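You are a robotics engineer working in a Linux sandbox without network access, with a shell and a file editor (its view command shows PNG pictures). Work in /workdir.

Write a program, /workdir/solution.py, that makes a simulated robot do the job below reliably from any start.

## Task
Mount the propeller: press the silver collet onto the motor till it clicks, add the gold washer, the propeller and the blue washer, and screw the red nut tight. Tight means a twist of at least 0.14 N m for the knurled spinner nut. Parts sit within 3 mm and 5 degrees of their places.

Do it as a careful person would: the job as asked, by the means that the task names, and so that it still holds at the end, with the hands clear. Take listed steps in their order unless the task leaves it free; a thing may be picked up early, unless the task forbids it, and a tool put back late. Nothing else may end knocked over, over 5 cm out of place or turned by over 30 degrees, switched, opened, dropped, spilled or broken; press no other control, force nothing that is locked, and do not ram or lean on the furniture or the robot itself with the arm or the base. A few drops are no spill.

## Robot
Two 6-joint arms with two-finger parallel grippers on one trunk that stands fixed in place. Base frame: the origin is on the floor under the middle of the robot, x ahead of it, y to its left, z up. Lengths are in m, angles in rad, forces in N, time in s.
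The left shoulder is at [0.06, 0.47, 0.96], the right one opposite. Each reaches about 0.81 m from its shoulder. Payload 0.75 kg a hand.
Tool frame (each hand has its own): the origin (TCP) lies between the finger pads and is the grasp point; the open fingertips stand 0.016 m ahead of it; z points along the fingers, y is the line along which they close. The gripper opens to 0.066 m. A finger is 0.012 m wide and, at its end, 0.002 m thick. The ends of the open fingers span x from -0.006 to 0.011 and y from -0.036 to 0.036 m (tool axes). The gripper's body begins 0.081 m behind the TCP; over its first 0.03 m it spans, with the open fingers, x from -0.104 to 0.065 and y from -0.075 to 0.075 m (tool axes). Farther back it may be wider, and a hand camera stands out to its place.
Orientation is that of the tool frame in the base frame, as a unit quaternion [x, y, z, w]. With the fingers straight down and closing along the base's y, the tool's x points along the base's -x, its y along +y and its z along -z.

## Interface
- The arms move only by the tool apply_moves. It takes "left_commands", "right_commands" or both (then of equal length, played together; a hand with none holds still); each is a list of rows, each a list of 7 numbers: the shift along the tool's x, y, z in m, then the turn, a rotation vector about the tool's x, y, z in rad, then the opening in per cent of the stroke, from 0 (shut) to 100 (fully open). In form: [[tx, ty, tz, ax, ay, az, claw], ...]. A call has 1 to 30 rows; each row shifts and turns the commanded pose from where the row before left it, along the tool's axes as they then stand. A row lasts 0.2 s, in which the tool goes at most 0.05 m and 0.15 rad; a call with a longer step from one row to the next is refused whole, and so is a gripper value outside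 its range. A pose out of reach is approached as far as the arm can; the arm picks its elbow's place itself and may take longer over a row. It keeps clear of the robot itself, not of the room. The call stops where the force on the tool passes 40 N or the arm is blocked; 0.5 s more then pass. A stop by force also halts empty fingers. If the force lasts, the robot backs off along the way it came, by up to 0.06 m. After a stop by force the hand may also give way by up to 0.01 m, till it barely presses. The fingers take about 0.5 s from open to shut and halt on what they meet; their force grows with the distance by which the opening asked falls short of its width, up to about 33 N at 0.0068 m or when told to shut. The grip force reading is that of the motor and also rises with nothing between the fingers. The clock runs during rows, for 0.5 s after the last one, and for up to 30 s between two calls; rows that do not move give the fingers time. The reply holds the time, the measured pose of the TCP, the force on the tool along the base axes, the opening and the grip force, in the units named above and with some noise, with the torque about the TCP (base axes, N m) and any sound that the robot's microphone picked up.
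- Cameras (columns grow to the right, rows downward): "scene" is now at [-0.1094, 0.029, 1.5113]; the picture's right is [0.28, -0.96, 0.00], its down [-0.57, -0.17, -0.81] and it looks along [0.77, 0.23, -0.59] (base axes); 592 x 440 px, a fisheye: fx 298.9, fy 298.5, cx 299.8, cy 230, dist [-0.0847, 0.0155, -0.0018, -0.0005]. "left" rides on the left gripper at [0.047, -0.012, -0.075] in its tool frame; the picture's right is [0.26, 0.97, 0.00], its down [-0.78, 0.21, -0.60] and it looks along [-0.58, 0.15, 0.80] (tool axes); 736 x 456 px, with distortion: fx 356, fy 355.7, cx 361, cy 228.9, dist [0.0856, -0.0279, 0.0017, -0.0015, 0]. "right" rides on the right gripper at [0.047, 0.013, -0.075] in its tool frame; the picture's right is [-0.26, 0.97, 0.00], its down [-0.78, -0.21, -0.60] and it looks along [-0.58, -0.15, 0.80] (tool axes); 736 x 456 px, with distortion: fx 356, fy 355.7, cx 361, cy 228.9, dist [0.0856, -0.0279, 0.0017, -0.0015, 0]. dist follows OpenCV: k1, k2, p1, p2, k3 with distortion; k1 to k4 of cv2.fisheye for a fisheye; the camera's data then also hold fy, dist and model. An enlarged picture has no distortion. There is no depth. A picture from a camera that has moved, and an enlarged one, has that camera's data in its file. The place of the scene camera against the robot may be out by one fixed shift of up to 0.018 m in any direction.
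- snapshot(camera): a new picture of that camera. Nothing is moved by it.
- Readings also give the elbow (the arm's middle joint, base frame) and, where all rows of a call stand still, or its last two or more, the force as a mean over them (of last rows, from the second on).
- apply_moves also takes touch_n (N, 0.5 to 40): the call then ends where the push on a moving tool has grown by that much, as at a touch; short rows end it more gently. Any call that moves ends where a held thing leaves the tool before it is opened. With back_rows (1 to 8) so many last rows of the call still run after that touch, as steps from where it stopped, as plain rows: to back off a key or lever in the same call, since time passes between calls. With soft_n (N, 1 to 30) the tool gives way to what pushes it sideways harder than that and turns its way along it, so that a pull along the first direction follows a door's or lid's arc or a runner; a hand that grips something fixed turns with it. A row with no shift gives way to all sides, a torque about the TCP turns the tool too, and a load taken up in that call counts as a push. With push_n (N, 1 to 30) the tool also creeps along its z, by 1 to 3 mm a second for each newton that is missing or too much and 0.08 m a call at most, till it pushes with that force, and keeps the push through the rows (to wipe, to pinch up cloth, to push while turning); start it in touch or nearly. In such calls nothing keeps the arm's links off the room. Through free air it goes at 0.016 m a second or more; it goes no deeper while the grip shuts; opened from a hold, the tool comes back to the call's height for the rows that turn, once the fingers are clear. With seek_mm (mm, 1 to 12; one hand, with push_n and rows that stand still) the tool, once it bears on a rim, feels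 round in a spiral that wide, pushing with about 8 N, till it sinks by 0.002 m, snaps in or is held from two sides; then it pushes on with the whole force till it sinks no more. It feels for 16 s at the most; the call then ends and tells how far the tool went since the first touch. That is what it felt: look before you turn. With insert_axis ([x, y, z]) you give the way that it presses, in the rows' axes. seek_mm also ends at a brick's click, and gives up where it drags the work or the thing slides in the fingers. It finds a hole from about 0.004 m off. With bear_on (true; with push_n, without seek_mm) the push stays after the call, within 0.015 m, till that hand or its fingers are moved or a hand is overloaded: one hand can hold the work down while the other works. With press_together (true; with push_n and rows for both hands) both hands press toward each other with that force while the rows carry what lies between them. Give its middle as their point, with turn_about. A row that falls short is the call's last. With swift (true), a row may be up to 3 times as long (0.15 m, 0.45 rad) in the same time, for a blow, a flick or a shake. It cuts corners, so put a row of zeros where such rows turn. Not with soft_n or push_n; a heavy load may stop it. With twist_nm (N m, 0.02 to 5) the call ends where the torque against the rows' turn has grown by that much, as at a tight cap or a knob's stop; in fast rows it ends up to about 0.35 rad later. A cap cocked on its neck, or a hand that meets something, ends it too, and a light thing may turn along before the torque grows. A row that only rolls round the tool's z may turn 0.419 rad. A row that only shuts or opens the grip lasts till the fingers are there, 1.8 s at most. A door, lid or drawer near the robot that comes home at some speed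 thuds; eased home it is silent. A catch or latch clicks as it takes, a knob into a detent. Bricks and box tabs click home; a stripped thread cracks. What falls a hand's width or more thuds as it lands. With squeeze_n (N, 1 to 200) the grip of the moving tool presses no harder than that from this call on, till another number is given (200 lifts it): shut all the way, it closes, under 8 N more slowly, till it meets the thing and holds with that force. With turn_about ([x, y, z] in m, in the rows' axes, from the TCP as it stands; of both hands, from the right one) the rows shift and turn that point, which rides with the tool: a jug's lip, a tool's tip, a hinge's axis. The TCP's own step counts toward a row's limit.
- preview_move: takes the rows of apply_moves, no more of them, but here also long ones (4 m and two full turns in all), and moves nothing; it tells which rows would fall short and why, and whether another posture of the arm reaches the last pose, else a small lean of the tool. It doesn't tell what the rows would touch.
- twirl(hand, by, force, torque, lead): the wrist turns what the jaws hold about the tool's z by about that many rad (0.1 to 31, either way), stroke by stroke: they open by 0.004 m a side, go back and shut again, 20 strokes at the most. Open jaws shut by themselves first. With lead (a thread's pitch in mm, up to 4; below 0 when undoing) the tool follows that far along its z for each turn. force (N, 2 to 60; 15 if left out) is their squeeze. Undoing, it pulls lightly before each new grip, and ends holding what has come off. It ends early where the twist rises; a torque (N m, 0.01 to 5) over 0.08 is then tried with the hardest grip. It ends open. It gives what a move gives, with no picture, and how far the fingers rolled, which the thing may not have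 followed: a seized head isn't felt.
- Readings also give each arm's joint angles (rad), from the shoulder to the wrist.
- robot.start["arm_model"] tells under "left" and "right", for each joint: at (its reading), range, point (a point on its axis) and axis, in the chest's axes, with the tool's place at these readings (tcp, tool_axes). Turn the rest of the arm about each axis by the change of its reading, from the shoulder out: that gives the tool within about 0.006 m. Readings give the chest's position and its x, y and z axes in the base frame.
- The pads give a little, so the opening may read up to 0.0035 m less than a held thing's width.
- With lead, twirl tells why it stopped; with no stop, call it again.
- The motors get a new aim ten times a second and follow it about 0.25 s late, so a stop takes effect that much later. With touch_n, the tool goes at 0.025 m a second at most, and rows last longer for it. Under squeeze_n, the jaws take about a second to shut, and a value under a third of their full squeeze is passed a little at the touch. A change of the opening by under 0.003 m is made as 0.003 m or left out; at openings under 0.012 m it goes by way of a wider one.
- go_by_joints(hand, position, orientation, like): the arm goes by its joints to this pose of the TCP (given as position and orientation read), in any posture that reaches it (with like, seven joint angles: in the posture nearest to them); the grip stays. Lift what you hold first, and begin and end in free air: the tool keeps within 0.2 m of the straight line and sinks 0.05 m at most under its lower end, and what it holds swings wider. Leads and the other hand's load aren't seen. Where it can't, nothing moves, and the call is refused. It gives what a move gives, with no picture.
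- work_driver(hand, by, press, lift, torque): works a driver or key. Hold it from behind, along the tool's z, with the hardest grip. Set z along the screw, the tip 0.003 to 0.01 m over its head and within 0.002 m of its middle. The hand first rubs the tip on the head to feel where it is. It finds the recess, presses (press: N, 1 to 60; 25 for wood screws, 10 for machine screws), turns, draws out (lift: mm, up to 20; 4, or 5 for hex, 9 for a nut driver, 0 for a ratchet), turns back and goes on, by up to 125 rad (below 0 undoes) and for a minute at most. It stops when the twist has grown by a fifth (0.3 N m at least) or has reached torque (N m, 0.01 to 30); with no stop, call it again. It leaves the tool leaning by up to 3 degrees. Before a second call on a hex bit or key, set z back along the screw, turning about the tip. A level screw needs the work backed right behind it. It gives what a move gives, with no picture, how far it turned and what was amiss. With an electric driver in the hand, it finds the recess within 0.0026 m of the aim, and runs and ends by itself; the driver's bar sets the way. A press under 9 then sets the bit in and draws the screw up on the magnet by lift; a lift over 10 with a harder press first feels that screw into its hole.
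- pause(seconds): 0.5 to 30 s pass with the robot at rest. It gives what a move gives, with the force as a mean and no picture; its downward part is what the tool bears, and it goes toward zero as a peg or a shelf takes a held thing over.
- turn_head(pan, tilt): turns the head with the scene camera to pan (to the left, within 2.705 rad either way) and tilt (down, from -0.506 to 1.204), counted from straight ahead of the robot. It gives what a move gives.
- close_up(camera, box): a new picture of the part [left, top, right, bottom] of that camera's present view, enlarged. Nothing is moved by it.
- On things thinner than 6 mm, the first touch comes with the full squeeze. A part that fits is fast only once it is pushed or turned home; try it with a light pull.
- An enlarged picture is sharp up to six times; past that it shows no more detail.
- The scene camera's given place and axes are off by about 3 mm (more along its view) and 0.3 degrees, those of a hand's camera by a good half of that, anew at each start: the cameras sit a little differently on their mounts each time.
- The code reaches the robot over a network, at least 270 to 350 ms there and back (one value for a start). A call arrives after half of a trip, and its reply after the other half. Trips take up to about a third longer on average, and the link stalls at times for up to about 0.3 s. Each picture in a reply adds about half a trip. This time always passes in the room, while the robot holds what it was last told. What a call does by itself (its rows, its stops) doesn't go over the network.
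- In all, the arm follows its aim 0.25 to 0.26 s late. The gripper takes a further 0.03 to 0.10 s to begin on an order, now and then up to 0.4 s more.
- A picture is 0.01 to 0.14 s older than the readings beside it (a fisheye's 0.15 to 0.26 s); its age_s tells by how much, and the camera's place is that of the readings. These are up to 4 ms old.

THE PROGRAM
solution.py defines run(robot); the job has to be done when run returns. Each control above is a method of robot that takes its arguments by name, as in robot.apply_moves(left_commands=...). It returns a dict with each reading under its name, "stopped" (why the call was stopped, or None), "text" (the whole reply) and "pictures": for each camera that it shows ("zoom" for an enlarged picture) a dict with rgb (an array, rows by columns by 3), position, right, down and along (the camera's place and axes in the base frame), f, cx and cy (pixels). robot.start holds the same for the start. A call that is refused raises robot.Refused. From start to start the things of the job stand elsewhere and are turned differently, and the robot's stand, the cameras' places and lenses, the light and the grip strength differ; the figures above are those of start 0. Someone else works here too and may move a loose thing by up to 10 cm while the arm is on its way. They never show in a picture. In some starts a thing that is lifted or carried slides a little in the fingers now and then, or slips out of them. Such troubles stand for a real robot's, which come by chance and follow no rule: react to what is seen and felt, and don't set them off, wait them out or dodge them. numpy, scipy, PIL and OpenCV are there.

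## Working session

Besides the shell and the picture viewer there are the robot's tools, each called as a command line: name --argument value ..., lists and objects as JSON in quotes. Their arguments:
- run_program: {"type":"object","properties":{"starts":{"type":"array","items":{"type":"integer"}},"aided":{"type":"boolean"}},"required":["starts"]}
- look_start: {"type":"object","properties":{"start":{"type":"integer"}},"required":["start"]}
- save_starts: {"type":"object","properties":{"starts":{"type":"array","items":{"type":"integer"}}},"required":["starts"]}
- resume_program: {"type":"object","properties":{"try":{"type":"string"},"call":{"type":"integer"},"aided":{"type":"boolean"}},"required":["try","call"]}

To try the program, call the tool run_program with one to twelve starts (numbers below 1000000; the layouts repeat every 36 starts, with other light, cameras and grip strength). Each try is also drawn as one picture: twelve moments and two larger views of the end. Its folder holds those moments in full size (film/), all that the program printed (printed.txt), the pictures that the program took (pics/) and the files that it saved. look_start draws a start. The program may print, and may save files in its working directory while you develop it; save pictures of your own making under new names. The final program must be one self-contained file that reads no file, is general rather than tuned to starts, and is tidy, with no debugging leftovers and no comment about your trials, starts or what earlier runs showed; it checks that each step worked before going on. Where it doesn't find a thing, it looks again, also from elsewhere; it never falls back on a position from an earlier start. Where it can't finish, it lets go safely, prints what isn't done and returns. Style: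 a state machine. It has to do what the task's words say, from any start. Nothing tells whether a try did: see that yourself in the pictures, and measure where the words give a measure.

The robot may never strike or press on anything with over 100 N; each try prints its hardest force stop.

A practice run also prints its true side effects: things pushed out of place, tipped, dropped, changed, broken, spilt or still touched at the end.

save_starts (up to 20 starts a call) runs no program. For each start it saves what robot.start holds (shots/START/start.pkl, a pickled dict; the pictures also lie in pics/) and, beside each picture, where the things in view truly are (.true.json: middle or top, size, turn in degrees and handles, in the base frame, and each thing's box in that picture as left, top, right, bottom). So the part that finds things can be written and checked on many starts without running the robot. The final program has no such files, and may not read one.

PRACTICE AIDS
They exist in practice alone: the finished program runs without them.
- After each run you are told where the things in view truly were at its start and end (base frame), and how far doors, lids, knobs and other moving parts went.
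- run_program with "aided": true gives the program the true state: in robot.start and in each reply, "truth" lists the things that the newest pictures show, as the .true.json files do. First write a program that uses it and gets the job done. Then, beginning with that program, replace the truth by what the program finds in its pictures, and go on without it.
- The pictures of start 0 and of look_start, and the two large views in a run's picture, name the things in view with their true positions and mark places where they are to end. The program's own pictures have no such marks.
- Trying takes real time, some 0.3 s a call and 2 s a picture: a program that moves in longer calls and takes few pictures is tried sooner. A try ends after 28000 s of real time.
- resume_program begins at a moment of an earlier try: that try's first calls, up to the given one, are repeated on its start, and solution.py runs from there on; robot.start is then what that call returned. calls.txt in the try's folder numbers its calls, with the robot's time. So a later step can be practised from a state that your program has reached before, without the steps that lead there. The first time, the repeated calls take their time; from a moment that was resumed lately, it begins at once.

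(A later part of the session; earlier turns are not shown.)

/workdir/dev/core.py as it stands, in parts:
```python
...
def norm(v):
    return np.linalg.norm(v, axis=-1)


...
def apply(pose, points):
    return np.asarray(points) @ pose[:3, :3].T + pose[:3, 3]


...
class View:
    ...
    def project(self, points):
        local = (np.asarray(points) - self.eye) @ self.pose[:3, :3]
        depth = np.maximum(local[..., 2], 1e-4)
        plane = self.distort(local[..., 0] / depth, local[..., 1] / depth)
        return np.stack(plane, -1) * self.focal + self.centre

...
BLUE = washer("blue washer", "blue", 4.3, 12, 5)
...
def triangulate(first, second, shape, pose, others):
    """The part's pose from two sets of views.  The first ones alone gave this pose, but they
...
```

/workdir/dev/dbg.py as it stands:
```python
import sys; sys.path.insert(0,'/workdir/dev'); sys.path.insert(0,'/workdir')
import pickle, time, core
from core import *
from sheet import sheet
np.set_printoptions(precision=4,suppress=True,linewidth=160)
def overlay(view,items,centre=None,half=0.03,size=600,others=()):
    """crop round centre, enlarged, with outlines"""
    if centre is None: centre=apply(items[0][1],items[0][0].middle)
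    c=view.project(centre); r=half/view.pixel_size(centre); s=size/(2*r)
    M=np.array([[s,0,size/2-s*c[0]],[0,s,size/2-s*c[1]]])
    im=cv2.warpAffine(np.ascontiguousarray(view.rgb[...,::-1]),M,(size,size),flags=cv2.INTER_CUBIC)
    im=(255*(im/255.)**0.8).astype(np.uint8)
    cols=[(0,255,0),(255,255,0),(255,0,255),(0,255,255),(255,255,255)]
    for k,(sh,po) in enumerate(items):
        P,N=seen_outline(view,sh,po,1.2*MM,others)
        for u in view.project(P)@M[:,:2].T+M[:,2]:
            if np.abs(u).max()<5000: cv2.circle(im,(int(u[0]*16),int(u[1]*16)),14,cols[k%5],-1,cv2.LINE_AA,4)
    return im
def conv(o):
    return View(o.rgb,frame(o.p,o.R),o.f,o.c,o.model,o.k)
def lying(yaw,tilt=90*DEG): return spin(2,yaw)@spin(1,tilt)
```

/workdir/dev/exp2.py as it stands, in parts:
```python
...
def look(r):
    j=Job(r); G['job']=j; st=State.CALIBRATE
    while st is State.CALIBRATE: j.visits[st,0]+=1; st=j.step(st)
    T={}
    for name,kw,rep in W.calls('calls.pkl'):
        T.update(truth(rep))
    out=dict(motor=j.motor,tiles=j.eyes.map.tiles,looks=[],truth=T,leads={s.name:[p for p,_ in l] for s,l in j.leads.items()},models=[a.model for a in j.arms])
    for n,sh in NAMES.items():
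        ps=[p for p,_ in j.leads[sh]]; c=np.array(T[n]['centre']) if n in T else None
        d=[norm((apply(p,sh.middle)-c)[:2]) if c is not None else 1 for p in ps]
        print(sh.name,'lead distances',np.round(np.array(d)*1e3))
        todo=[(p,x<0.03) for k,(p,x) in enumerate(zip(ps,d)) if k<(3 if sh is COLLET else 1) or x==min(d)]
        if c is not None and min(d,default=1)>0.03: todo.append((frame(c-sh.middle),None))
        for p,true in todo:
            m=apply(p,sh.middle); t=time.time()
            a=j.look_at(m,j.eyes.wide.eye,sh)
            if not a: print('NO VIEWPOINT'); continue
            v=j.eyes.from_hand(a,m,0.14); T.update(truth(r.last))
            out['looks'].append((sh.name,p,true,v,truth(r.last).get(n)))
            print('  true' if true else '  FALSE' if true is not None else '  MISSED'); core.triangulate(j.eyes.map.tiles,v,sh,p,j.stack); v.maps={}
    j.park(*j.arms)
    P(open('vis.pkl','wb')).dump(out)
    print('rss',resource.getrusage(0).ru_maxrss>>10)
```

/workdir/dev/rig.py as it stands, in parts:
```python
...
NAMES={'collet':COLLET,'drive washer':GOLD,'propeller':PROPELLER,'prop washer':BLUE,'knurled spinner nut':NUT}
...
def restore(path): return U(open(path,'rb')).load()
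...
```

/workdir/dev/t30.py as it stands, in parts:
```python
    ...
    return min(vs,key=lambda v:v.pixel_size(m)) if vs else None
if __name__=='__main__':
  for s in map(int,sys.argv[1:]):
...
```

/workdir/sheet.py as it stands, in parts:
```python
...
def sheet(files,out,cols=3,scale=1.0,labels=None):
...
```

run_program --starts '[12,13,14,15,16,17,18,19,20,21,22,23]' --aided true

```text
start 12: the program ran to its end; ended at 183 s after 56 calls; force stops 0; side effects: none; picture: runs/017_start12/film.png
truly, at the start (base frame, m): drive washer middle [0.371, -0.081, 0.867], turned -151.0 degrees; propeller middle [0.503, 0.295, 0.866], turned -126.0 degrees; prop washer middle [0.512, -0.051, 0.881], turned -94.0 degrees; collet middle [0.349, 0.037, 0.866], turned -174.0 degrees; knurled spinner nut middle [0.481, -0.129, 0.875], turned -48.0 degrees; peg block middle [0.54, -0.026, 0.872], turned -94.0 degrees
truly, at the end (base frame, m): drive washer middle [0.371, -0.081, 0.867], turned -151.0 degrees; propeller middle [0.503, 0.295, 0.866], turned -126.0 degrees; prop washer middle [0.512, -0.051, 0.881], turned -94.0 degrees; collet middle [0.349, 0.037, 0.866], turned -174.0 degrees; knurled spinner nut middle [0.481, -0.129, 0.875], turned -48.0 degrees
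truly, parts that move: multimeter dial turns from -50 (shut) to 50 (open) degrees: -50 at the start, -50 to -50 on the way, -50 at the end

start 13: the program ran to its end; ended at 180 s after 58 calls; force stops 0; side effects: none; picture: runs/017_start13/film.png
truly, at the start (base frame, m): drive washer middle [0.503, 0.284, 0.867], turned -35.0 degrees; propeller middle [0.345, 0.228, 0.866], turned 81.0 degrees; collet middle [0.35, 0.039, 0.866], turned -4.0 degrees; knurled spinner nut middle [0.462, 0.205, 0.881], turned 81.0 degrees; spare wing rib middle [0.6, 0.405, 0.862], turned -87.0 degrees; multimeter lead middle [0.615, 0.248, 0.868]; sanding block middle [0.728, 0.405, 0.875], turned -88.0 degrees
truly, at the end (base frame, m): drive washer middle [0.503, 0.284, 0.867], turned -35.0 degrees; propeller middle [0.345, 0.228, 0.866], turned 81.0 degrees; collet middle [0.35, 0.039, 0.866], turned -4.0 degrees; knurled spinner nut middle [0.462, 0.205, 0.881], turned 81.0 degrees
truly, parts that move: multimeter dial turns from -50 (shut) to 50 (open) degrees: -50 at the start, -50 to -50 on the way, -50 at the end; tweezers prong turns from 0 (shut) to 5 (open) degrees: -0 at the start, -0 to -0 on the way, -0 at the end

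start 14: the program ran to its end; ended at 207 s after 61 calls; force stops 0; side effects: none; picture: runs/017_start14/film.png
truly, at the start (base frame, m): drive washer middle [0.336, -0.179, 0.867], turned -90.0 degrees; propeller middle [0.465, 0.042, 0.866], turned -88.0 degrees; prop washer middle [0.452, -0.37, 0.881], turned -66.0 degrees; collet middle [0.344, -0.041, 0.866], turned -65.0 degrees; knurled spinner nut middle [0.522, -0.21, 0.875], turned 90.0 degrees; peg block middle [0.466, -0.335, 0.872], turned -66.0 degrees; flight battery middle [0.64, -0.2, 0.876], turned -86.0 degrees
truly, at the end (base frame, m): drive washer middle [0.336, -0.179, 0.867], turned -90.0 degrees; propeller middle [0.465, 0.042, 0.866], turned -88.0 degrees; collet middle [0.344, -0.041, 0.866], turned -65.0 degrees; knurled spinner nut middle [0.522, -0.21, 0.875], turned 90.0 degrees; peg block middle [0.466, -0.335, 0.872], turned -66.0 degrees; battery plug middle [0.616, -0.574, 0.894], turned -90.0 degrees; flight battery middle [0.616, -0.538, 0.876], turned -90.0 degrees
truly, parts that move: multimeter dial turns from -50 (shut) to 50 (open) degrees: -50 at the start, -50 to -50 on the way, -50 at the end

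start 15: the program ran to its end; ended at 156 s after 50 calls; force stops 0; side effects: none; picture: runs/017_start15/film.png
truly, at the start (base frame, m): drive washer middle [0.322, 0.053, 0.867], turned -81.0 degrees; propeller middle [0.353, 0.39, 0.866], turned 85.0 degrees; prop washer middle [0.387, 0.15, 0.881], turned -88.0 degrees; collet middle [0.262, 0.374, 0.866], turned -129.0 degrees; knurled spinner nut middle [0.477, 0.252, 0.875], turned -71.0 degrees; peg block middle [0.413, 0.179, 0.872], turned -88.0 degrees; multimeter lead middle [0.565, 0.398, 0.868]; transmitter switch middle [0.579, -0.595, 0.905], turned to -12.0 degrees (shut -12.0, open 12.0); spare wing rib middle [0.55, 0.555, 0.862], turned -87.0 degrees; flap lever middle [0.629, -0.604, 0.922], turned to -25.0 degrees (shut -25.0, open 25.0); flight battery middle [0.59, 0.25, 0.876], turned -86.0 degrees; multimeter plug middle [0.623, 0.34, 0.864], turned 21.0 degrees; aileron trim knob middle [0.582, -0.705, 0.91], turned to -0.0 degrees (shut -90.0, open 90.0)
truly, at the end (base frame, m): drive washer middle [0.322, 0.053, 0.867], turned -81.0 degrees; propeller middle [0.353, 0.39, 0.866], turned 85.0 degrees; prop washer middle [0.387, 0.15, 0.881], turned -88.0 degrees; collet middle [0.262, 0.374, 0.866], turned -129.0 degrees; knurled spinner nut middle [0.477, 0.252, 0.875], turned -71.0 degrees; transmitter switch middle [0.579, -0.595, 0.905], turned to -12.0 degrees (shut -12.0, open 12.0); spare wing rib middle [0.55, 0.555, 0.862], turned -87.0 degrees; aileron trim knob middle [0.582, -0.705, 0.91], turned to -0.0 degrees (shut -90.0, open 90.0); flap lever middle [0.629, -0.604, 0.922], turned to -25.0 degrees (shut -25.0, open 25.0); multimeter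 lead middle [0.565, 0.398, 0.868]; radio transmitter middle [0.636, -0.65, 0.885], turned -90.0 degrees
truly, parts that move: transmitter switch turns from -12 (shut) to 12 (open) degrees: -12 at the start, -12 to -12 on the way, -12 at the end; flap lever turns from -25 (shut) to 25 (open) degrees: -25 at the start, -25 to -25 on the way, -25 at the end; aileron trim knob turns from -90 (shut) to 90 (open) degrees: -0 at the start, -0 to -0 on the way, -0 at the end; multimeter dial turns from -50 (shut) to 50 (open) degrees: -50 at the start, -50 to -50 on the way, -50 at the end; tweezers prong turns from 0 (shut) to 5 (open) degrees: -0 at the start, -0 to -0 on the way, -0 at the end

start 16: the program ran to its end; ended at 199 s after 61 calls; force stops 0; side effects: none; picture: runs/017_start16/film.png
truly, at the start (base frame, m): drive washer middle [0.386, -0.05, 0.875], turned -107.0 degrees; propeller middle [0.386, 0.119, 0.866], turned 106.0 degrees; prop washer middle [0.32, -0.283, 0.881], turned -108.0 degrees; collet middle [0.277, 0.112, 0.866], turned 171.0 degrees; knurled spinner nut middle [0.449, -0.235, 0.875], turned 81.0 degrees; peg block middle [0.354, -0.265, 0.872], turned -108.0 degrees; spare wing rib middle [0.55, 0.155, 0.862], turned -87.0 degrees; multimeter lead middle [0.565, -0.003, 0.868]; flight battery middle [0.59, -0.15, 0.876], turned -86.0 degrees
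truly, at the end (base frame, m): drive washer middle [0.386, -0.05, 0.875], turned -107.0 degrees; propeller middle [0.386, 0.119, 0.866], turned 106.0 degrees; prop washer middle [0.32, -0.283, 0.881], turned -108.0 degrees; collet middle [0.277, 0.112, 0.866], turned 171.0 degrees; knurled spinner nut middle [0.449, -0.235, 0.875], turned 81.0 degrees; battery plug middle [0.566, -0.524, 0.894], turned -90.0 degrees; flight battery middle [0.566, -0.488, 0.876], turned -90.0 degrees; peg block middle [0.354, -0.265, 0.872], turned -108.0 degrees; black battery lead middle [0.598, -0.634, 0.871]; red battery lead middle [0.601, -0.627, 0.871]; flight controller middle [0.613, -0.638, 0.869], turned 46.0 degrees; long black supply lead middle [0.604, -0.48, 0.863]; long red supply lead middle [0.606, -0.485, 0.863]
truly, parts that move: multimeter dial turns from -50 (shut) to 50 (open) degrees: -50 at the start, -50 to -50 on the way, -50 at the end

start 17: the program ran to its end; ended at 228 s after 68 calls; force stops 0; side effects: none; picture: runs/017_start17/film.png
truly, at the start (base frame, m): drive washer middle [0.411, -0.014, 0.871], turned 113.0 degrees; propeller middle [0.389, 0.279, 0.866], turned -138.0 degrees; prop washer middle [0.424, -0.153, 0.881], turned -84.0 degrees; collet middle [0.318, -0.184, 0.866], turned -97.0 degrees; knurled spinner nut middle [0.345, 0.126, 0.875], turned 85.0 degrees; peg block middle [0.448, -0.123, 0.872], turned -84.0 degrees; multimeter lead middle [0.565, 0.148, 0.868]; flight battery middle [0.59, 0.0, 0.876], turned -86.0 degrees; spare wing rib middle [0.55, 0.305, 0.862], turned -87.0 degrees
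truly, at the end (base frame, m): drive washer middle [0.411, -0.014, 0.871], turned 113.0 degrees; propeller middle [0.389, 0.279, 0.866], turned -138.0 degrees; collet middle [0.318, -0.184, 0.866], turned -97.0 degrees; knurled spinner nut middle [0.345, 0.126, 0.875], turned 85.0 degrees; black battery lead middle [0.598, -0.484, 0.871]; red battery lead middle [0.601, -0.477, 0.871]
truly, parts that move: multimeter dial turns from -50 (shut) to 50 (open) degrees: -50 at the start, -50 to -50 on the way, -50 at the end

start 18: the program ran to its end; ended at 231 s after 71 calls; force stops 0; side effects: none; picture: runs/017_start18/film.png
truly, at the start (base frame, m): drive washer middle [0.36, 0.018, 0.867], turned 62.0 degrees; propeller middle [0.481, 0.096, 0.866], turned -61.0 degrees; prop washer middle [0.49, -0.199, 0.881], turned -107.0 degrees; collet middle [0.475, -0.3, 0.866], turned 132.0 degrees; knurled spinner nut middle [0.316, -0.152, 0.875], turned -144.0 degrees; peg block middle [0.524, -0.181, 0.872], turned -107.0 degrees; flight battery middle [0.64, -0.1, 0.876], turned -86.0 degrees
truly, at the end (base frame, m): drive washer middle [0.36, 0.018, 0.867], turned 62.0 degrees; propeller middle [0.481, 0.096, 0.866], turned -61.0 degrees; collet middle [0.475, -0.3, 0.866], turned 132.0 degrees; knurled spinner nut middle [0.316, -0.152, 0.875], turned -144.0 degrees; battery plug middle [0.616, -0.474, 0.894], turned -90.0 degrees
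truly, parts that move: multimeter dial turns from -50 (shut) to 50 (open) degrees: -50 at the start, -50 to -50 on the way, -50 at the end

start 19: the program ran to its end; ended at 214 s after 64 calls; force stops 0; side effects: none; picture: runs/017_start19/film.png
truly, at the start (base frame, m): drive washer middle [0.478, 0.156, 0.867], turned 104.0 degrees; propeller middle [0.292, 0.186, 0.866], turned 74.0 degrees; prop washer middle [0.335, -0.125, 0.881], turned -117.0 degrees; collet middle [0.296, -0.159, 0.866], turned 176.0 degrees; knurled spinner nut middle [0.392, -0.107, 0.885], turned 81.0 degrees; peg block middle [0.371, -0.113, 0.872], turned -117.0 degrees; multimeter lead middle [0.565, 0.147, 0.868]; flight battery middle [0.59, 0.0, 0.876], turned -86.0 degrees; spare wing rib middle [0.55, 0.305, 0.862], turned -87.0 degrees; multimeter plug middle [0.623, 0.09, 0.864], turned 21.0 degrees
truly, at the end (base frame, m): drive washer middle [0.478, 0.156, 0.867], turned 104.0 degrees; propeller middle [0.292, 0.186, 0.866], turned 74.0 degrees; prop washer middle [0.335, -0.125, 0.881], turned -117.0 degrees; collet middle [0.296, -0.159, 0.866], turned 176.0 degrees; knurled spinner nut middle [0.392, -0.107, 0.885], turned 81.0 degrees; black battery lead middle [0.598, -0.484, 0.871]; red battery lead middle [0.601, -0.477, 0.871]
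truly, parts that move: multimeter dial turns from -50 (shut) to 50 (open) degrees: -50 at the start, -50 to -50 on the way, -50 at the end

start 20: the program ran to its end; ended at 200 s after 59 calls; force stops 0; side effects: none; picture: runs/017_start20/film.png
truly, at the start (base frame, m): drive washer middle [0.297, 0.093, 0.867], turned -156.0 degrees; propeller middle [0.386, 0.286, 0.866], turned -50.0 degrees; prop washer middle [0.303, -0.038, 0.881], turned -116.0 degrees; collet middle [0.295, -0.143, 0.866], turned -73.0 degrees; knurled spinner nut middle [0.472, 0.006, 0.875], turned -168.0 degrees; peg block middle [0.339, -0.025, 0.872], turned -116.0 degrees; multimeter lead middle [0.565, 0.198, 0.868]; spare wing rib middle [0.55, 0.355, 0.862], turned -87.0 degrees; flight battery middle [0.59, 0.05, 0.876], turned -86.0 degrees; multimeter plug middle [0.623, 0.14, 0.864], turned 21.0 degrees; flight battery middle [0.566, -0.288, 0.876], turned -90.0 degrees; battery plug middle [0.566, -0.324, 0.894], turned -90.0 degrees
truly, at the end (base frame, m): drive washer middle [0.297, 0.093, 0.867], turned -156.0 degrees; propeller middle [0.386, 0.286, 0.866], turned -50.0 degrees; prop washer middle [0.303, -0.038, 0.881], turned -116.0 degrees; collet middle [0.295, -0.143, 0.866], turned -73.0 degrees; knurled spinner nut middle [0.472, 0.006, 0.875], turned -168.0 degrees; transmitter switch middle [0.579, -0.795, 0.905], turned to -12.0 degrees (shut -12.0, open 12.0); black battery lead middle [0.598, -0.434, 0.871]; blue tape wrap middle [0.619, -0.539, 0.863], turned -166.0 degrees
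truly, parts that move: multimeter dial turns from -50 (shut) to 50 (open) degrees: -50 at the start, -50 to -50 on the way, -50 at the end; transmitter switch turns from -12 (shut) to 12 (open) degrees: -12 at the start, -12 to -12 on the way, -12 at the end; tweezers prong turns from 0 (shut) to 5 (open) degrees: -0 at the start, -0 to -0 on the way, -0 at the end

start 21: the program ran to its end; ended at 212 s after 64 calls; force stops 0; side effects: none; picture: runs/017_start21/film.png
truly, at the start (base frame, m): drive washer middle [0.438, -0.093, 0.875], turned -152.0 degrees; propeller middle [0.373, -0.042, 0.866], turned -90.0 degrees; prop washer middle [0.473, -0.246, 0.881], turned -58.0 degrees; collet middle [0.393, 0.004, 0.866], turned 145.0 degrees; knurled spinner nut middle [0.467, 0.1, 0.875], turned -36.0 degrees; peg block middle [0.482, -0.209, 0.872], turned -58.0 degrees; multimeter lead middle [0.615, 0.048, 0.868]; flight battery middle [0.64, -0.1, 0.876], turned -86.0 degrees; spare wing rib middle [0.6, 0.205, 0.862], turned -87.0 degrees
truly, at the end (base frame, m): drive washer middle [0.438, -0.093, 0.875], turned -152.0 degrees; propeller middle [0.373, -0.042, 0.866], turned -90.0 degrees; collet middle [0.393, 0.004, 0.866], turned 145.0 degrees; knurled spinner nut middle [0.467, 0.1, 0.875], turned -36.0 degrees; battery plug middle [0.616, -0.474, 0.894], turned -90.0 degrees
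truly, parts that move: multimeter dial turns from -50 (shut) to 50 (open) degrees: -50 at the start, -50 to -50 on the way, -50 at the end

start 22: the program ran to its end; ended at 190 s after 60 calls; force stops 0; side effects: none; picture: runs/017_start22/film.png
truly, at the start (base frame, m): drive washer middle [0.51, 0.225, 0.867], turned 113.0 degrees; propeller middle [0.417, 0.302, 0.866], turned 9.0 degrees; prop washer middle [0.368, -0.043, 0.881], turned -89.0 degrees; collet middle [0.515, -0.021, 0.866], turned 124.0 degrees; knurled spinner nut middle [0.321, 0.222, 0.875], turned 91.0 degrees; peg block middle [0.394, -0.015, 0.872], turned -89.0 degrees; multimeter lead middle [0.615, 0.248, 0.868]
truly, at the end (base frame, m): drive washer middle [0.51, 0.225, 0.867], turned 113.0 degrees; propeller middle [0.417, 0.302, 0.866], turned 9.0 degrees; prop washer middle [0.368, -0.043, 0.881], turned -89.0 degrees; knurled spinner nut middle [0.321, 0.222, 0.875], turned 91.0 degrees
truly, parts that move: multimeter dial turns from -50 (shut) to 50 (open) degrees: -50 at the start, -50 to -50 on the way, -50 at the end

start 23: the program ran to its end; ended at 188 s after 61 calls; force stops 0; side effects: none; picture: runs/017_start23/film.png
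truly, at the start (base frame, m): drive washer middle [0.512, 0.243, 0.867], turned -85.0 degrees; propeller middle [0.368, 0.329, 0.866], turned -72.0 degrees; prop washer middle [0.365, 0.019, 0.881], turned -104.0 degrees; collet middle [0.4, -0.011, 0.875], turned -39.0 degrees; knurled spinner nut middle [0.529, 0.084, 0.875], turned -126.0 degrees; peg block middle [0.397, 0.039, 0.872], turned -104.0 degrees; multimeter lead middle [0.615, 0.248, 0.868]
truly, at the end (base frame, m): drive washer middle [0.512, 0.243, 0.867], turned -85.0 degrees; propeller middle [0.368, 0.329, 0.866], turned -72.0 degrees; prop washer middle [0.365, 0.019, 0.881], turned -104.0 degrees; collet middle [0.4, -0.011, 0.875], turned -39.0 degrees; knurled spinner nut middle [0.529, 0.084, 0.875], turned -126.0 degrees
truly, parts that move: multimeter dial turns from -50 (shut) to 50 (open) degrees: -50 at the start, -50 to -50 on the way, -50 at the end
```

run_program --starts '[24,25,26,27,28,29,30,31,32,33,34,35]' --aided true

```text
start 24: the program ran to its end; ended at 167 s after 55 calls; force stops 0; side effects: none; picture: runs/018_start24/film.png
truly, at the start (base frame, m): drive washer middle [0.314, -0.018, 0.867], turned 171.0 degrees; propeller middle [0.323, 0.144, 0.866], turned -107.0 degrees; prop washer middle [0.386, -0.161, 0.881], turned -89.0 degrees; collet middle [0.288, -0.074, 0.866], turned 167.0 degrees; knurled spinner nut middle [0.41, -0.214, 0.875], turned -142.0 degrees; peg block middle [0.413, -0.133, 0.872], turned -89.0 degrees; multimeter lead middle [0.565, 0.098, 0.868]; flight battery middle [0.59, -0.05, 0.876], turned -86.0 degrees; flight battery middle [0.566, -0.388, 0.876], turned -90.0 degrees; multimeter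 plug middle [0.623, 0.04, 0.864], turned 21.0 degrees; spare wing rib middle [0.55, 0.255, 0.862], turned -87.0 degrees; long black supply lead middle [0.604, -0.38, 0.863]
truly, at the end (base frame, m): drive washer middle [0.314, -0.018, 0.867], turned 171.0 degrees; propeller middle [0.323, 0.144, 0.866], turned -107.0 degrees; prop washer middle [0.386, -0.161, 0.881], turned -89.0 degrees; collet middle [0.288, -0.074, 0.866], turned 167.0 degrees; knurled spinner nut middle [0.41, -0.214, 0.875], turned -142.0 degrees; battery plug middle [0.566, -0.424, 0.894], turned -90.0 degrees; black battery lead middle [0.598, -0.534, 0.871]; red battery lead middle [0.601, -0.527, 0.871]; flight controller middle [0.613, -0.538, 0.869], turned 46.0 degrees; flight battery middle [0.566, -0.388, 0.876], turned -90.0 degrees; yellow data tail middle [0.635, -0.564, 0.895]; teal data tail middle [0.635, -0.566, 0.893]; lilac data tail middle [0.637, -0.563, 0.891]
truly, parts that move: multimeter dial turns from -50 (shut) to 50 (open) degrees: -50 at the start, -50 to -50 on the way, -50 at the end

start 25: the program ran to its end; ended at 192 s after 61 calls; force stops 0; side effects: none; picture: runs/018_start25/film.png
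truly, at the start (base frame, m): drive washer middle [0.356, -0.184, 0.867], turned -179.0 degrees; propeller middle [0.358, 0.227, 0.866], turned 75.0 degrees; prop washer middle [0.346, -0.114, 0.881], turned -88.0 degrees; collet middle [0.467, -0.139, 0.866], turned 93.0 degrees; knurled spinner nut middle [0.396, -0.019, 0.874], turned -78.0 degrees; peg block middle [0.373, -0.086, 0.872], turned -88.0 degrees; multimeter lead middle [0.565, 0.147, 0.868]; flight battery middle [0.566, -0.338, 0.876], turned -90.0 degrees; battery plug middle [0.566, -0.374, 0.894], turned -90.0 degrees; flight battery middle [0.59, 0.0, 0.876], turned -86.0 degrees; long black supply lead middle [0.604, -0.33, 0.863]; long red supply lead middle [0.606, -0.335, 0.863]; multimeter plug middle [0.623, 0.09, 0.864], turned 21.0 degrees; spare wing rib middle [0.55, 0.305, 0.862], turned -87.0 degrees
truly, at the end (base frame, m): drive washer middle [0.356, -0.184, 0.867], turned -179.0 degrees; propeller middle [0.358, 0.227, 0.866], turned 75.0 degrees; prop washer middle [0.346, -0.114, 0.881], turned -88.0 degrees; knurled spinner nut middle [0.396, -0.019, 0.874], turned -78.0 degrees; black battery lead middle [0.598, -0.484, 0.871]; red battery lead middle [0.601, -0.477, 0.871]
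truly, parts that move: multimeter dial turns from -50 (shut) to 50 (open) degrees: -50 at the start, -50 to -50 on the way, -50 at the end; tweezers prong turns from 0 (shut) to 5 (open) degrees: -0 at the start, -0 to -0 on the way, -0 at the end

start 26: the program ran to its end; ended at 188 s after 61 calls; force stops 0; side effects: none; picture: runs/018_start26/film.png
truly, at the start (base frame, m): drive washer middle [0.324, 0.046, 0.867], turned -126.0 degrees; propeller middle [0.38, 0.212, 0.866], turned 136.0 degrees; prop washer middle [0.347, -0.187, 0.881], turned -94.0 degrees; collet middle [0.457, -0.131, 0.866], turned -167.0 degrees; knurled spinner nut middle [0.404, 0.052, 0.883], turned -55.0 degrees; peg block middle [0.376, -0.162, 0.872], turned -94.0 degrees; flight battery middle [0.59, -0.05, 0.876], turned -86.0 degrees; multimeter lead middle [0.565, 0.098, 0.868]; spare wing rib middle [0.55, 0.255, 0.862], turned -87.0 degrees
truly, at the end (base frame, m): drive washer middle [0.324, 0.046, 0.867], turned -126.0 degrees; propeller middle [0.38, 0.212, 0.866], turned 136.0 degrees; prop washer middle [0.347, -0.187, 0.881], turned -94.0 degrees; collet middle [0.457, -0.131, 0.866], turned -167.0 degrees; knurled spinner nut middle [0.404, 0.052, 0.883], turned -55.0 degrees; battery plug middle [0.566, -0.424, 0.894], turned -90.0 degrees; black battery lead middle [0.598, -0.534, 0.871]; red battery lead middle [0.601, -0.527, 0.871]; flight controller middle [0.613, -0.538, 0.869], turned 46.0 degrees; flight battery middle [0.566, -0.388, 0.876], turned -90.0 degrees; yellow data tail middle [0.635, -0.564, 0.895]; teal data tail middle [0.635, -0.566, 0.893]; lilac data tail middle [0.637, -0.563, 0.891]
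truly, parts that move: multimeter dial turns from -50 (shut) to 50 (open) degrees: -50 at the start, -50 to -50 on the way, -50 at the end

start 27: the program ran to its end; ended at 185 s after 61 calls; force stops 0; side effects: none; picture: runs/018_start27/film.png
truly, at the start (base frame, m): drive washer middle [0.469, 0.142, 0.875], turned -6.0 degrees; propeller middle [0.488, 0.305, 0.866], turned -38.0 degrees; prop washer middle [0.495, -0.082, 0.881], turned -127.0 degrees; collet middle [0.453, 0.063, 0.871], turned 162.0 degrees; knurled spinner nut middle [0.368, 0.012, 0.875], turned 65.0 degrees; peg block middle [0.532, -0.077, 0.872], turned -127.0 degrees
truly, at the end (base frame, m): drive washer middle [0.469, 0.142, 0.875], turned -6.0 degrees; propeller middle [0.488, 0.305, 0.866], turned -38.0 degrees; collet middle [0.453, 0.063, 0.871], turned 162.0 degrees; knurled spinner nut middle [0.368, 0.012, 0.875], turned 65.0 degrees
truly, parts that move: multimeter dial turns from -50 (shut) to 50 (open) degrees: -50 at the start, -50 to -50 on the way, -50 at the end

start 28: the program ran to its end; ended at 217 s after 68 calls; force stops 0; side effects: none; picture: runs/018_start28/film.png
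truly, at the start (base frame, m): drive washer middle [0.336, -0.291, 0.867], turned 58.0 degrees; propeller middle [0.386, 0.111, 0.866], turned -132.0 degrees; prop washer middle [0.4, -0.147, 0.881], turned -104.0 degrees; collet middle [0.267, -0.203, 0.866], turned 143.0 degrees; knurled spinner nut middle [0.381, -0.03, 0.883], turned 1.0 degrees; peg block middle [0.433, -0.127, 0.872], turned -104.0 degrees; battery plug middle [0.566, -0.424, 0.894], turned -90.0 degrees; flight battery middle [0.566, -0.388, 0.876], turned -90.0 degrees; multimeter lead middle [0.565, 0.097, 0.868]; long black supply lead middle [0.604, -0.38, 0.863]; long red supply lead middle [0.606, -0.385, 0.863]; flight battery middle [0.59, -0.05, 0.876], turned -86.0 degrees; spare wing rib middle [0.55, 0.255, 0.862], turned -87.0 degrees; multimeter plug middle [0.623, 0.04, 0.864], turned 21.0 degrees; radio receiver middle [0.629, -0.411, 0.865], turned -90.0 degrees; controller power lead middle [0.643, -0.421, 0.863]
truly, at the end (base frame, m): drive washer middle [0.336, -0.291, 0.867], turned 58.0 degrees; propeller middle [0.386, 0.111, 0.866], turned -132.0 degrees; prop washer middle [0.4, -0.147, 0.881], turned -104.0 degrees; collet middle [0.267, -0.203, 0.866], turned 143.0 degrees; knurled spinner nut middle [0.381, -0.03, 0.883], turned 1.0 degrees; black battery lead middle [0.598, -0.534, 0.871]; red battery lead middle [0.601, -0.527, 0.871]; flight controller middle [0.613, -0.538, 0.869], turned 46.0 degrees
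truly, parts that move: multimeter dial turns from -50 (shut) to 50 (open) degrees: -50 at the start, -50 to -50 on the way, -50 at the end

start 29: the program ran to its end; ended at 227 s after 68 calls; force stops 0; side effects: none; picture: runs/018_start29/film.png
truly, at the start (base frame, m): drive washer middle [0.353, -0.268, 0.867], turned 56.0 degrees; propeller middle [0.398, 0.202, 0.866], turned 172.0 degrees; prop washer middle [0.308, -0.133, 0.881], turned -88.0 degrees; collet middle [0.391, -0.098, 0.873], turned 15.0 degrees; knurled spinner nut middle [0.486, -0.102, 0.875], turned 112.0 degrees; peg block middle [0.335, -0.106, 0.872], turned -88.0 degrees; multimeter lead middle [0.565, 0.098, 0.868]; flight battery middle [0.59, -0.05, 0.876], turned -86.0 degrees; flight battery middle [0.566, -0.388, 0.876], turned -90.0 degrees; battery plug middle [0.566, -0.424, 0.894], turned -90.0 degrees; spare wing rib middle [0.55, 0.255, 0.862], turned -87.0 degrees; multimeter plug middle [0.623, 0.04, 0.864], turned 21.0 degrees; long black supply lead middle [0.604, -0.38, 0.863]; long red supply lead middle [0.606, -0.385, 0.863]
truly, at the end (base frame, m): drive washer middle [0.353, -0.268, 0.867], turned 56.0 degrees; propeller middle [0.398, 0.202, 0.866], turned 172.0 degrees; prop washer middle [0.308, -0.133, 0.881], turned -88.0 degrees; collet middle [0.391, -0.098, 0.873], turned 15.0 degrees; knurled spinner nut middle [0.486, -0.102, 0.875], turned 112.0 degrees; battery plug middle [0.566, -0.424, 0.894], turned -90.0 degrees; black battery lead middle [0.598, -0.534, 0.871]; red battery lead middle [0.601, -0.527, 0.871]; flight controller middle [0.613, -0.538, 0.869], turned 46.0 degrees; flight battery middle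 [0.566, -0.388, 0.876], turned -90.0 degrees; yellow data tail middle [0.635, -0.564, 0.895]; teal data tail middle [0.635, -0.566, 0.893]; lilac data tail middle [0.637, -0.563, 0.891]
truly, parts that move: multimeter dial turns from -50 (shut) to 50 (open) degrees: -50 at the start, -50 to -50 on the way, -50 at the end; tweezers prong turns from 0 (shut) to 5 (open) degrees: -0 at the start, -0 to -0 on the way, -0 at the end

start 30: the program ran to its end; ended at 177 s after 59 calls; force stops 0; side effects: none; picture: runs/018_start30/film.png
truly, at the start (base frame, m): drive washer middle [0.429, 0.198, 0.875], turned 9.0 degrees; propeller middle [0.386, 0.369, 0.866], turned 12.0 degrees; prop washer middle [0.32, -0.044, 0.881], turned -99.0 degrees; collet middle [0.416, 0.085, 0.87], turned 174.0 degrees; knurled spinner nut middle [0.472, 0.009, 0.875], turned 69.0 degrees; peg block middle [0.351, -0.022, 0.872], turned -99.0 degrees; multimeter lead middle [0.565, 0.248, 0.868]; flight battery middle [0.59, 0.1, 0.876], turned -86.0 degrees; black battery lead middle [0.598, -0.384, 0.871]; red battery lead middle [0.601, -0.377, 0.871]; multimeter plug middle [0.623, 0.19, 0.864], turned 21.0 degrees; spare wing rib middle [0.55, 0.405, 0.862], turned -87.0 degrees; yellow data tail middle [0.635, -0.414, 0.895]; teal data tail middle [0.635, -0.416, 0.893]; flight controller middle [0.613, -0.388, 0.869], turned 46.0 degrees; lilac data tail middle [0.637, -0.413, 0.891]
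truly, at the end (base frame, m): drive washer middle [0.429, 0.198, 0.875], turned 9.0 degrees; propeller middle [0.386, 0.369, 0.866], turned 12.0 degrees; prop washer middle [0.32, -0.044, 0.881], turned -99.0 degrees; collet middle [0.416, 0.085, 0.87], turned 174.0 degrees; knurled spinner nut middle [0.472, 0.009, 0.875], turned 69.0 degrees; spare wing rib middle [0.55, 0.405, 0.862], turned -87.0 degrees; transmitter switch middle [0.579, -0.745, 0.905], turned to -12.0 degrees (shut -12.0, open 12.0)
truly, parts that move: multimeter dial turns from -50 (shut) to 50 (open) degrees: -50 at the start, -50 to -50 on the way, -50 at the end; transmitter switch turns from -12 (shut) to 12 (open) degrees: -12 at the start, -12 to -12 on the way, -12 at the end

start 31: the program ran to its end; ended at 187 s after 61 calls; force stops 0; side effects: none; picture: runs/018_start31/film.png
truly, at the start (base frame, m): drive washer middle [0.282, -0.01, 0.867], turned -17.0 degrees; propeller middle [0.336, 0.183, 0.866], turned -88.0 degrees; prop washer middle [0.349, -0.101, 0.881], turned -94.0 degrees; collet middle [0.475, -0.072, 0.866], turned 127.0 degrees; knurled spinner nut middle [0.28, 0.111, 0.874], turned 149.0 degrees; peg block middle [0.377, -0.076, 0.872], turned -94.0 degrees; multimeter lead middle [0.565, 0.197, 0.868]; flight battery middle [0.59, 0.05, 0.876], turned -86.0 degrees; flight battery middle [0.566, -0.288, 0.876], turned -90.0 degrees; multimeter plug middle [0.623, 0.14, 0.864], turned 21.0 degrees
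truly, at the end (base frame, m): drive washer middle [0.282, -0.01, 0.867], turned -17.0 degrees; propeller middle [0.336, 0.183, 0.866], turned -88.0 degrees; prop washer middle [0.349, -0.101, 0.881], turned -94.0 degrees; knurled spinner nut middle [0.28, 0.111, 0.874], turned 149.0 degrees; transmitter switch middle [0.579, -0.795, 0.905], turned to -12.0 degrees (shut -12.0, open 12.0)
truly, parts that move: multimeter dial turns from -50 (shut) to 50 (open) degrees: -50 at the start, -50 to -50 on the way, -50 at the end; transmitter switch turns from -12 (shut) to 12 (open) degrees: -12 at the start, -12 to -12 on the way, -12 at the end; tweezers prong turns from 0 (shut) to 5 (open) degrees: -0 at the start, -0 to -0 on the way, -0 at the end

start 32: the program ran to its end; ended at 225 s after 69 calls; force stops 0; side effects: none; picture: runs/018_start32/film.png
truly, at the start (base frame, m): drive washer middle [0.487, 0.095, 0.867], turned 60.0 degrees; propeller middle [0.494, 0.198, 0.866], turned -168.0 degrees; prop washer middle [0.409, -0.192, 0.881], turned -98.0 degrees; collet middle [0.508, 0.159, 0.866], turned 1.0 degrees; knurled spinner nut middle [0.378, 0.123, 0.875], turned -91.0 degrees; peg block middle [0.44, -0.17, 0.872], turned -98.0 degrees
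truly, at the end (base frame, m): drive washer middle [0.487, 0.095, 0.867], turned 60.0 degrees; propeller middle [0.494, 0.198, 0.866], turned -168.0 degrees; collet middle [0.508, 0.159, 0.866], turned 1.0 degrees; knurled spinner nut middle [0.378, 0.123, 0.875], turned -91.0 degrees
truly, parts that move: multimeter dial turns from -50 (shut) to 50 (open) degrees: -50 at the start, -50 to -50 on the way, -50 at the end

start 33: the program ran to its end; ended at 227 s after 67 calls; force stops 0; side effects: none; picture: runs/018_start33/film.png
truly, at the start (base frame, m): drive washer middle [0.433, 0.008, 0.875], turned -66.0 degrees; propeller middle [0.426, 0.253, 0.866], turned -177.0 degrees; prop washer middle [0.438, -0.123, 0.881], turned -92.0 degrees; collet middle [0.334, 0.186, 0.866], turned -117.0 degrees; knurled spinner nut middle [0.378, -0.195, 0.875], turned 83.0 degrees; peg block middle [0.466, -0.097, 0.872], turned -92.0 degrees; multimeter lead middle [0.615, 0.148, 0.868]; spare wing rib middle [0.6, 0.305, 0.862], turned -87.0 degrees
truly, at the end (base frame, m): drive washer middle [0.433, 0.008, 0.875], turned -66.0 degrees; propeller middle [0.426, 0.253, 0.866], turned -177.0 degrees; prop washer middle [0.438, -0.123, 0.881], turned -92.0 degrees; collet middle [0.334, 0.186, 0.866], turned -117.0 degrees; knurled spinner nut middle [0.378, -0.195, 0.875], turned 83.0 degrees
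truly, parts that move: multimeter dial turns from -50 (shut) to 50 (open) degrees: -50 at the start, -50 to -50 on the way, -50 at the end

start 34: the program ran to its end; ended at 210 s after 64 calls; force stops 0; side effects: none; picture: runs/018_start34/film.png
truly, at the start (base frame, m): drive washer middle [0.286, -0.206, 0.867], turned -132.0 degrees; propeller middle [0.391, 0.148, 0.866], turned 47.0 degrees; prop washer middle [0.312, -0.116, 0.881], turned -109.0 degrees; collet middle [0.324, -0.054, 0.875], turned -53.0 degrees; knurled spinner nut middle [0.459, -0.115, 0.875], turned -122.0 degrees; peg block middle [0.346, -0.099, 0.872], turned -109.0 degrees; multimeter lead middle [0.565, 0.097, 0.868]; flight battery middle [0.59, -0.05, 0.876], turned -86.0 degrees; spare wing rib middle [0.55, 0.255, 0.862], turned -87.0 degrees; multimeter plug middle [0.623, 0.04, 0.864], turned 21.0 degrees
truly, at the end (base frame, m): drive washer middle [0.286, -0.206, 0.867], turned -132.0 degrees; propeller middle [0.391, 0.148, 0.866], turned 47.0 degrees; prop washer middle [0.312, -0.116, 0.881], turned -109.0 degrees; collet middle [0.324, -0.054, 0.875], turned -53.0 degrees; knurled spinner nut middle [0.459, -0.115, 0.875], turned -122.0 degrees; black battery lead middle [0.598, -0.534, 0.871]; red battery lead middle [0.601, -0.527, 0.871]; flight controller middle [0.613, -0.538, 0.869], turned 46.0 degrees; yellow data tail middle [0.635, -0.564, 0.895]; flight battery middle [0.566, -0.388, 0.876], turned -90.0 degrees; teal data tail middle [0.635, -0.566, 0.893]
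truly, parts that move: multimeter dial turns from -50 (shut) to 50 (open) degrees: -50 at the start, -50 to -50 on the way, -50 at the end; tweezers prong turns from 0 (shut) to 5 (open) degrees: -0 at the start, -0 to -0 on the way, -0 at the end

start 35: the program ran to its end; ended at 174 s after 60 calls; force stops 0; side effects: none; picture: runs/018_start35/film.png
truly, at the start (base frame, m): drive washer middle [0.301, 0.227, 0.867], turned 37.0 degrees; propeller middle [0.375, 0.375, 0.866], turned 151.0 degrees; collet middle [0.304, 0.299, 0.866], turned 125.0 degrees; knurled spinner nut middle [0.335, 0.112, 0.875], turned 58.0 degrees; spare wing rib middle [0.55, 0.405, 0.862], turned -87.0 degrees; multimeter lead middle [0.565, 0.248, 0.868]; sanding block middle [0.678, 0.405, 0.875], turned -88.0 degrees; black battery lead middle [0.598, -0.384, 0.871]; red battery lead middle [0.601, -0.377, 0.871]; yellow data tail middle [0.635, -0.414, 0.895]; teal data tail middle [0.635, -0.416, 0.893]; multimeter dial middle [0.696, 0.27, 0.902], turned to -50.0 degrees (shut -50.0, open 50.0); flight controller middle [0.613, -0.388, 0.869], turned 46.0 degrees; lilac data tail middle [0.637, -0.413, 0.891]; black heat-shrink middle [0.653, -0.449, 0.904], turned -90.0 degrees; blue tape wrap middle [0.619, -0.489, 0.863], turned -166.0 degrees
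truly, at the end (base frame, m): drive washer middle [0.301, 0.227, 0.867], turned 37.0 degrees; propeller middle [0.375, 0.375, 0.866], turned 151.0 degrees; prop washer middle [0.443, -0.01, 0.881], turned -100.0 degrees; collet middle [0.304, 0.299, 0.866], turned 125.0 degrees; knurled spinner nut middle [0.335, 0.112, 0.875], turned 58.0 degrees; transmitter switch middle [0.579, -0.745, 0.905], turned to -12.0 degrees (shut -12.0, open 12.0); spare wing rib middle [0.55, 0.405, 0.862], turned -87.0 degrees
truly, parts that move: multimeter dial turns from -50 (shut) to 50 (open) degrees: -50 at the start, -50 to -50 on the way, -50 at the end; transmitter switch turns from -12 (shut) to 12 (open) degrees: -12 at the start, -12 to -12 on the way, -12 at the end
```

```bash
cd /workdir/runs; grep -l -E "NO VIEW|STOP|Error|REFUSED|UNPLACED|MISSED" 01[678]*/out.txt; grep -h -E "NO VIEW|STOP|Error|REFUSED|UNPLACED|MISSED" 01[678]*/out.txt; cd ../dev; cat > t31.py <<'E'
import rig, glob
from rig import *
def vis(s): return restore(glob.glob(f'/workdir/runs/01[678]_start{s}/vis.pkl')[0])
def offset(V):
    return np.array([*(np.array(V['truth']['prop washer']['centre'])[:2]-apply([l for l in V['looks'] if l[0]==BLUE.name][0][1],BLUE.middle)[:2]),0])
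INV={v.name:k for k,v in NAMES.items()}
if __name__=='__main__':
  for s in range(12,36):
    L=[l for l in open(glob.glob(f'/workdir/runs/01[678]_start{s}/out.txt')[0]).read().split('\n') if 'tri ' in l or 'FALSE' in l or 'true' in l or 'lead dist' in l]
    out=[]
    for a,b in zip(L,L[1:]):
        if 'collet lead' in a: out.append(a[28:])
        if 'tri ' in b:
            w=b.split(); i=w.index('sup'); sc=float(w[i+1])*(.2+float(w[i+3])); z=float(w[i-3]); t=float(w[i-1].split('@')[0])
            T=[x for x in w if x.startswith('T[')]
            if 'FALSE' in a: out.append(f'F{sc:.2f}')
            else:
                k=w.index(T[0]) if T else None
                dz,dt=(z-float(w[k+2]),t-float(w[k+3][1:])) if T else (9,9)
                out.append(f"{w[1][:4]} {sc:.2f}"+(f"(dz {dz:.1f} dt {dt:.0f})" if abs(dz)>1.2 or abs(dt)>3 else ''))
    print(s,' '.join(out))
E
python3 t31.py
```

```text
017_start18/out.txt
  MISSED
12  [  2. 119.] silv 0.24(dz 1.5 dt -1) F0.06 gold 0.49 prop 0.36 blue 0.56 red 0.38
13  [  3. 164. 185. 202. 103.] silv 0.23 F0.08 F0.08 gold 0.56 prop 0.36 blue 0.61(dz 0.6 dt 4) red 0.46
14  [  4. 105. 218. 199.] silv 0.20 F0.09 F0.04 gold 0.53 prop 0.38 blue 0.61 red 0.39
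15  [2.] silv 0.27 gold 0.54 prop 0.37 blue 0.59 red 0.41
16  [  2. 252. 200.] silv 0.30 F0.12 F0.09 gold 0.60 prop 0.39 blue 0.66 red 0.47
17  [  7. 212. 273. 274.] silv 0.23 F0.06 F0.11 gold 0.54 prop 0.38 blue 0.61 red 0.47
18  [286. 406. 460. 235. 157. 260.] F0.12 F0.10 F0.03 F0.06 silv 0.01(dz 14.1 dt -94) gold 0.55 prop 0.39 blue 0.62 red 0.44
19  [  3. 256. 197. 365. 275. 268.] silv 0.32 F0.09 F0.11 gold 0.55 prop 0.45(dz 0.1 dt 5) blue 0.65 red 0.52 red 0.19(dz -6.7 dt 5)
20  [  1. 228.] silv 0.22 F0.09 gold 0.58 prop 0.34 blue 0.64 red 0.42
21  [  6.  88.  33.  37. 147.] silv 0.31 F0.08 F0.05 gold 0.55 prop 0.36 blue 0.59 red 0.53
22  [  4. 148. 175. 163.] silv 0.28 F0.10 F0.07 gold 0.52 prop 0.33 blue 0.62 red 0.43
23  [ 10. 162. 192. 124.] silv 0.32 F0.09 F0.10 gold 0.59 prop 0.44(dz 0.3 dt 7) blue 0.64 red 0.43
24  [ 3. 90.] silv 0.22 F0.07 gold 0.54 prop 0.34 blue 0.62 red 0.41
25  [  3. 245. 194. 370. 224.] silv 0.30 F0.11 F0.11 gold 0.55 prop 0.38 blue 0.64 red 0.13(dz 5.7 dt -96)
26  [  0. 419. 188. 141.] silv 0.23 F0.04 F0.09 gold 0.59 prop 0.36 blue 0.65 red 0.53
27  [254. 127.   3.  47. 290. 135.] F0.05 F0.06 silv 0.22(dz -3.2 dt 17) gold 0.60 prop 0.43 blue 0.65 red 0.43
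28  [  4. 263. 234. 282.] silv 0.30(dz -2.3 dt 1) F0.10 F0.08 gold 0.59 prop 0.34 blue 0.65 red 0.47
29  [133.   3.  72. 151. 113. 295.] F0.12 silv 0.26(dz -3.6 dt -7) F0.08 gold 0.50 prop 0.39 blue 0.66 red 0.36
30  [  2. 174. 419.  67. 102.  84.] silv 0.29 F0.06 F0.07 gold 0.58 prop 0.37 blue 0.64(dz 0.6 dt 3) red 0.50
31  [  6. 141. 144. 179. 208.] silv 0.39(dz -1.4 dt 4) F0.04 F0.09 gold 0.54 prop 0.40 blue 0.62 red 0.41
32  [  1. 127. 177. 188. 188.] silv 0.22(dz -2.1 dt -2) F0.07 F0.05 gold 0.60 prop 0.43 blue 0.66 red 0.48
33  [  7. 139. 186.] silv 0.25 F0.10 F0.09 gold 0.55 prop 0.38 blue 0.56 red 0.40
34  [  9. 101. 120.  38. 118. 153.] silv 0.38 F0.11 F0.08 gold 0.59 prop 0.36 blue 0.67 red 0.49
35  [  4. 219. 103. 176.] silv 0.31 F0.07 F0.09 F0.03 gold 0.61 prop 0.40 blue 0.68 red 0.50
```

```bash
cd /workdir/dev; cat > t32.py <<'E'
from t31 import *
ims=[];lab=[]
for s,name in((18,COLLET),(25,NUT),(27,COLLET),(29,COLLET)):
    V=vis(s); c=np.array(V['truth'][INV[name.name]]['centre']); print(s,V['truth'][INV[name.name]],V['motor'][:3,3])
    tile=min(V['tiles'],key=lambda v:norm(v.project(c)-np.array(v.rgb.shape[1::-1])/2))
    l=[l for l in V['looks'] if l[0]==name.name and l[2] is not False and l[2]!=np.False_][0]
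    f=triangulate(V['tiles'],l[3],name,l[1],[])
    ims+=[overlay(v,[(name,f.pose)],centre=c,half=.05,size=360) for v in(tile,l[3])]; lab+=[str(s)]*2
sheet(ims,'/workdir/v/a.png',4,1.0,lab)
E
python3 t32.py
```

```text
18 {'name': 'collet', 'centre': [0.475, -0.3, 0.866], 'size': [0.017, 0.017, 0.048], 'yaw': 132.0, 'tilt': 96, 'foot_top_z': [0.853, 0.879]} [ 0.5 -0.   0.9]
25 {'name': 'knurled spinner nut', 'centre': [0.396, -0.019, 0.874], 'size': [0.03, 0.03, 0.039], 'yaw': -78.0, 'tilt': 104, 'foot_top_z': [0.849, 0.898]} [0.4 0.1 0.9]
27 {'name': 'collet', 'centre': [0.453, 0.063, 0.871], 'size': [0.017, 0.017, 0.048], 'yaw': 162.0, 'tilt': 84, 'foot_top_z': [0.86, 0.882]} [0.5 0.1 0.9]
29 {'name': 'collet', 'centre': [0.391, -0.098, 0.873], 'size': [0.017, 0.017, 0.048], 'yaw': 15.0, 'tilt': 114, 'foot_top_z': [0.854, 0.891]} [0.4 0.  0.9]Traceback (most recent call last):
  File "/workdir/dev/t32.py", line 9, in <module>
    sheet(ims,'/workdir/v/a.png',4,1.0,lab)
    ^^^^^
NameError: name 'sheet' is not defined. Did you mean: 'shot'?
```

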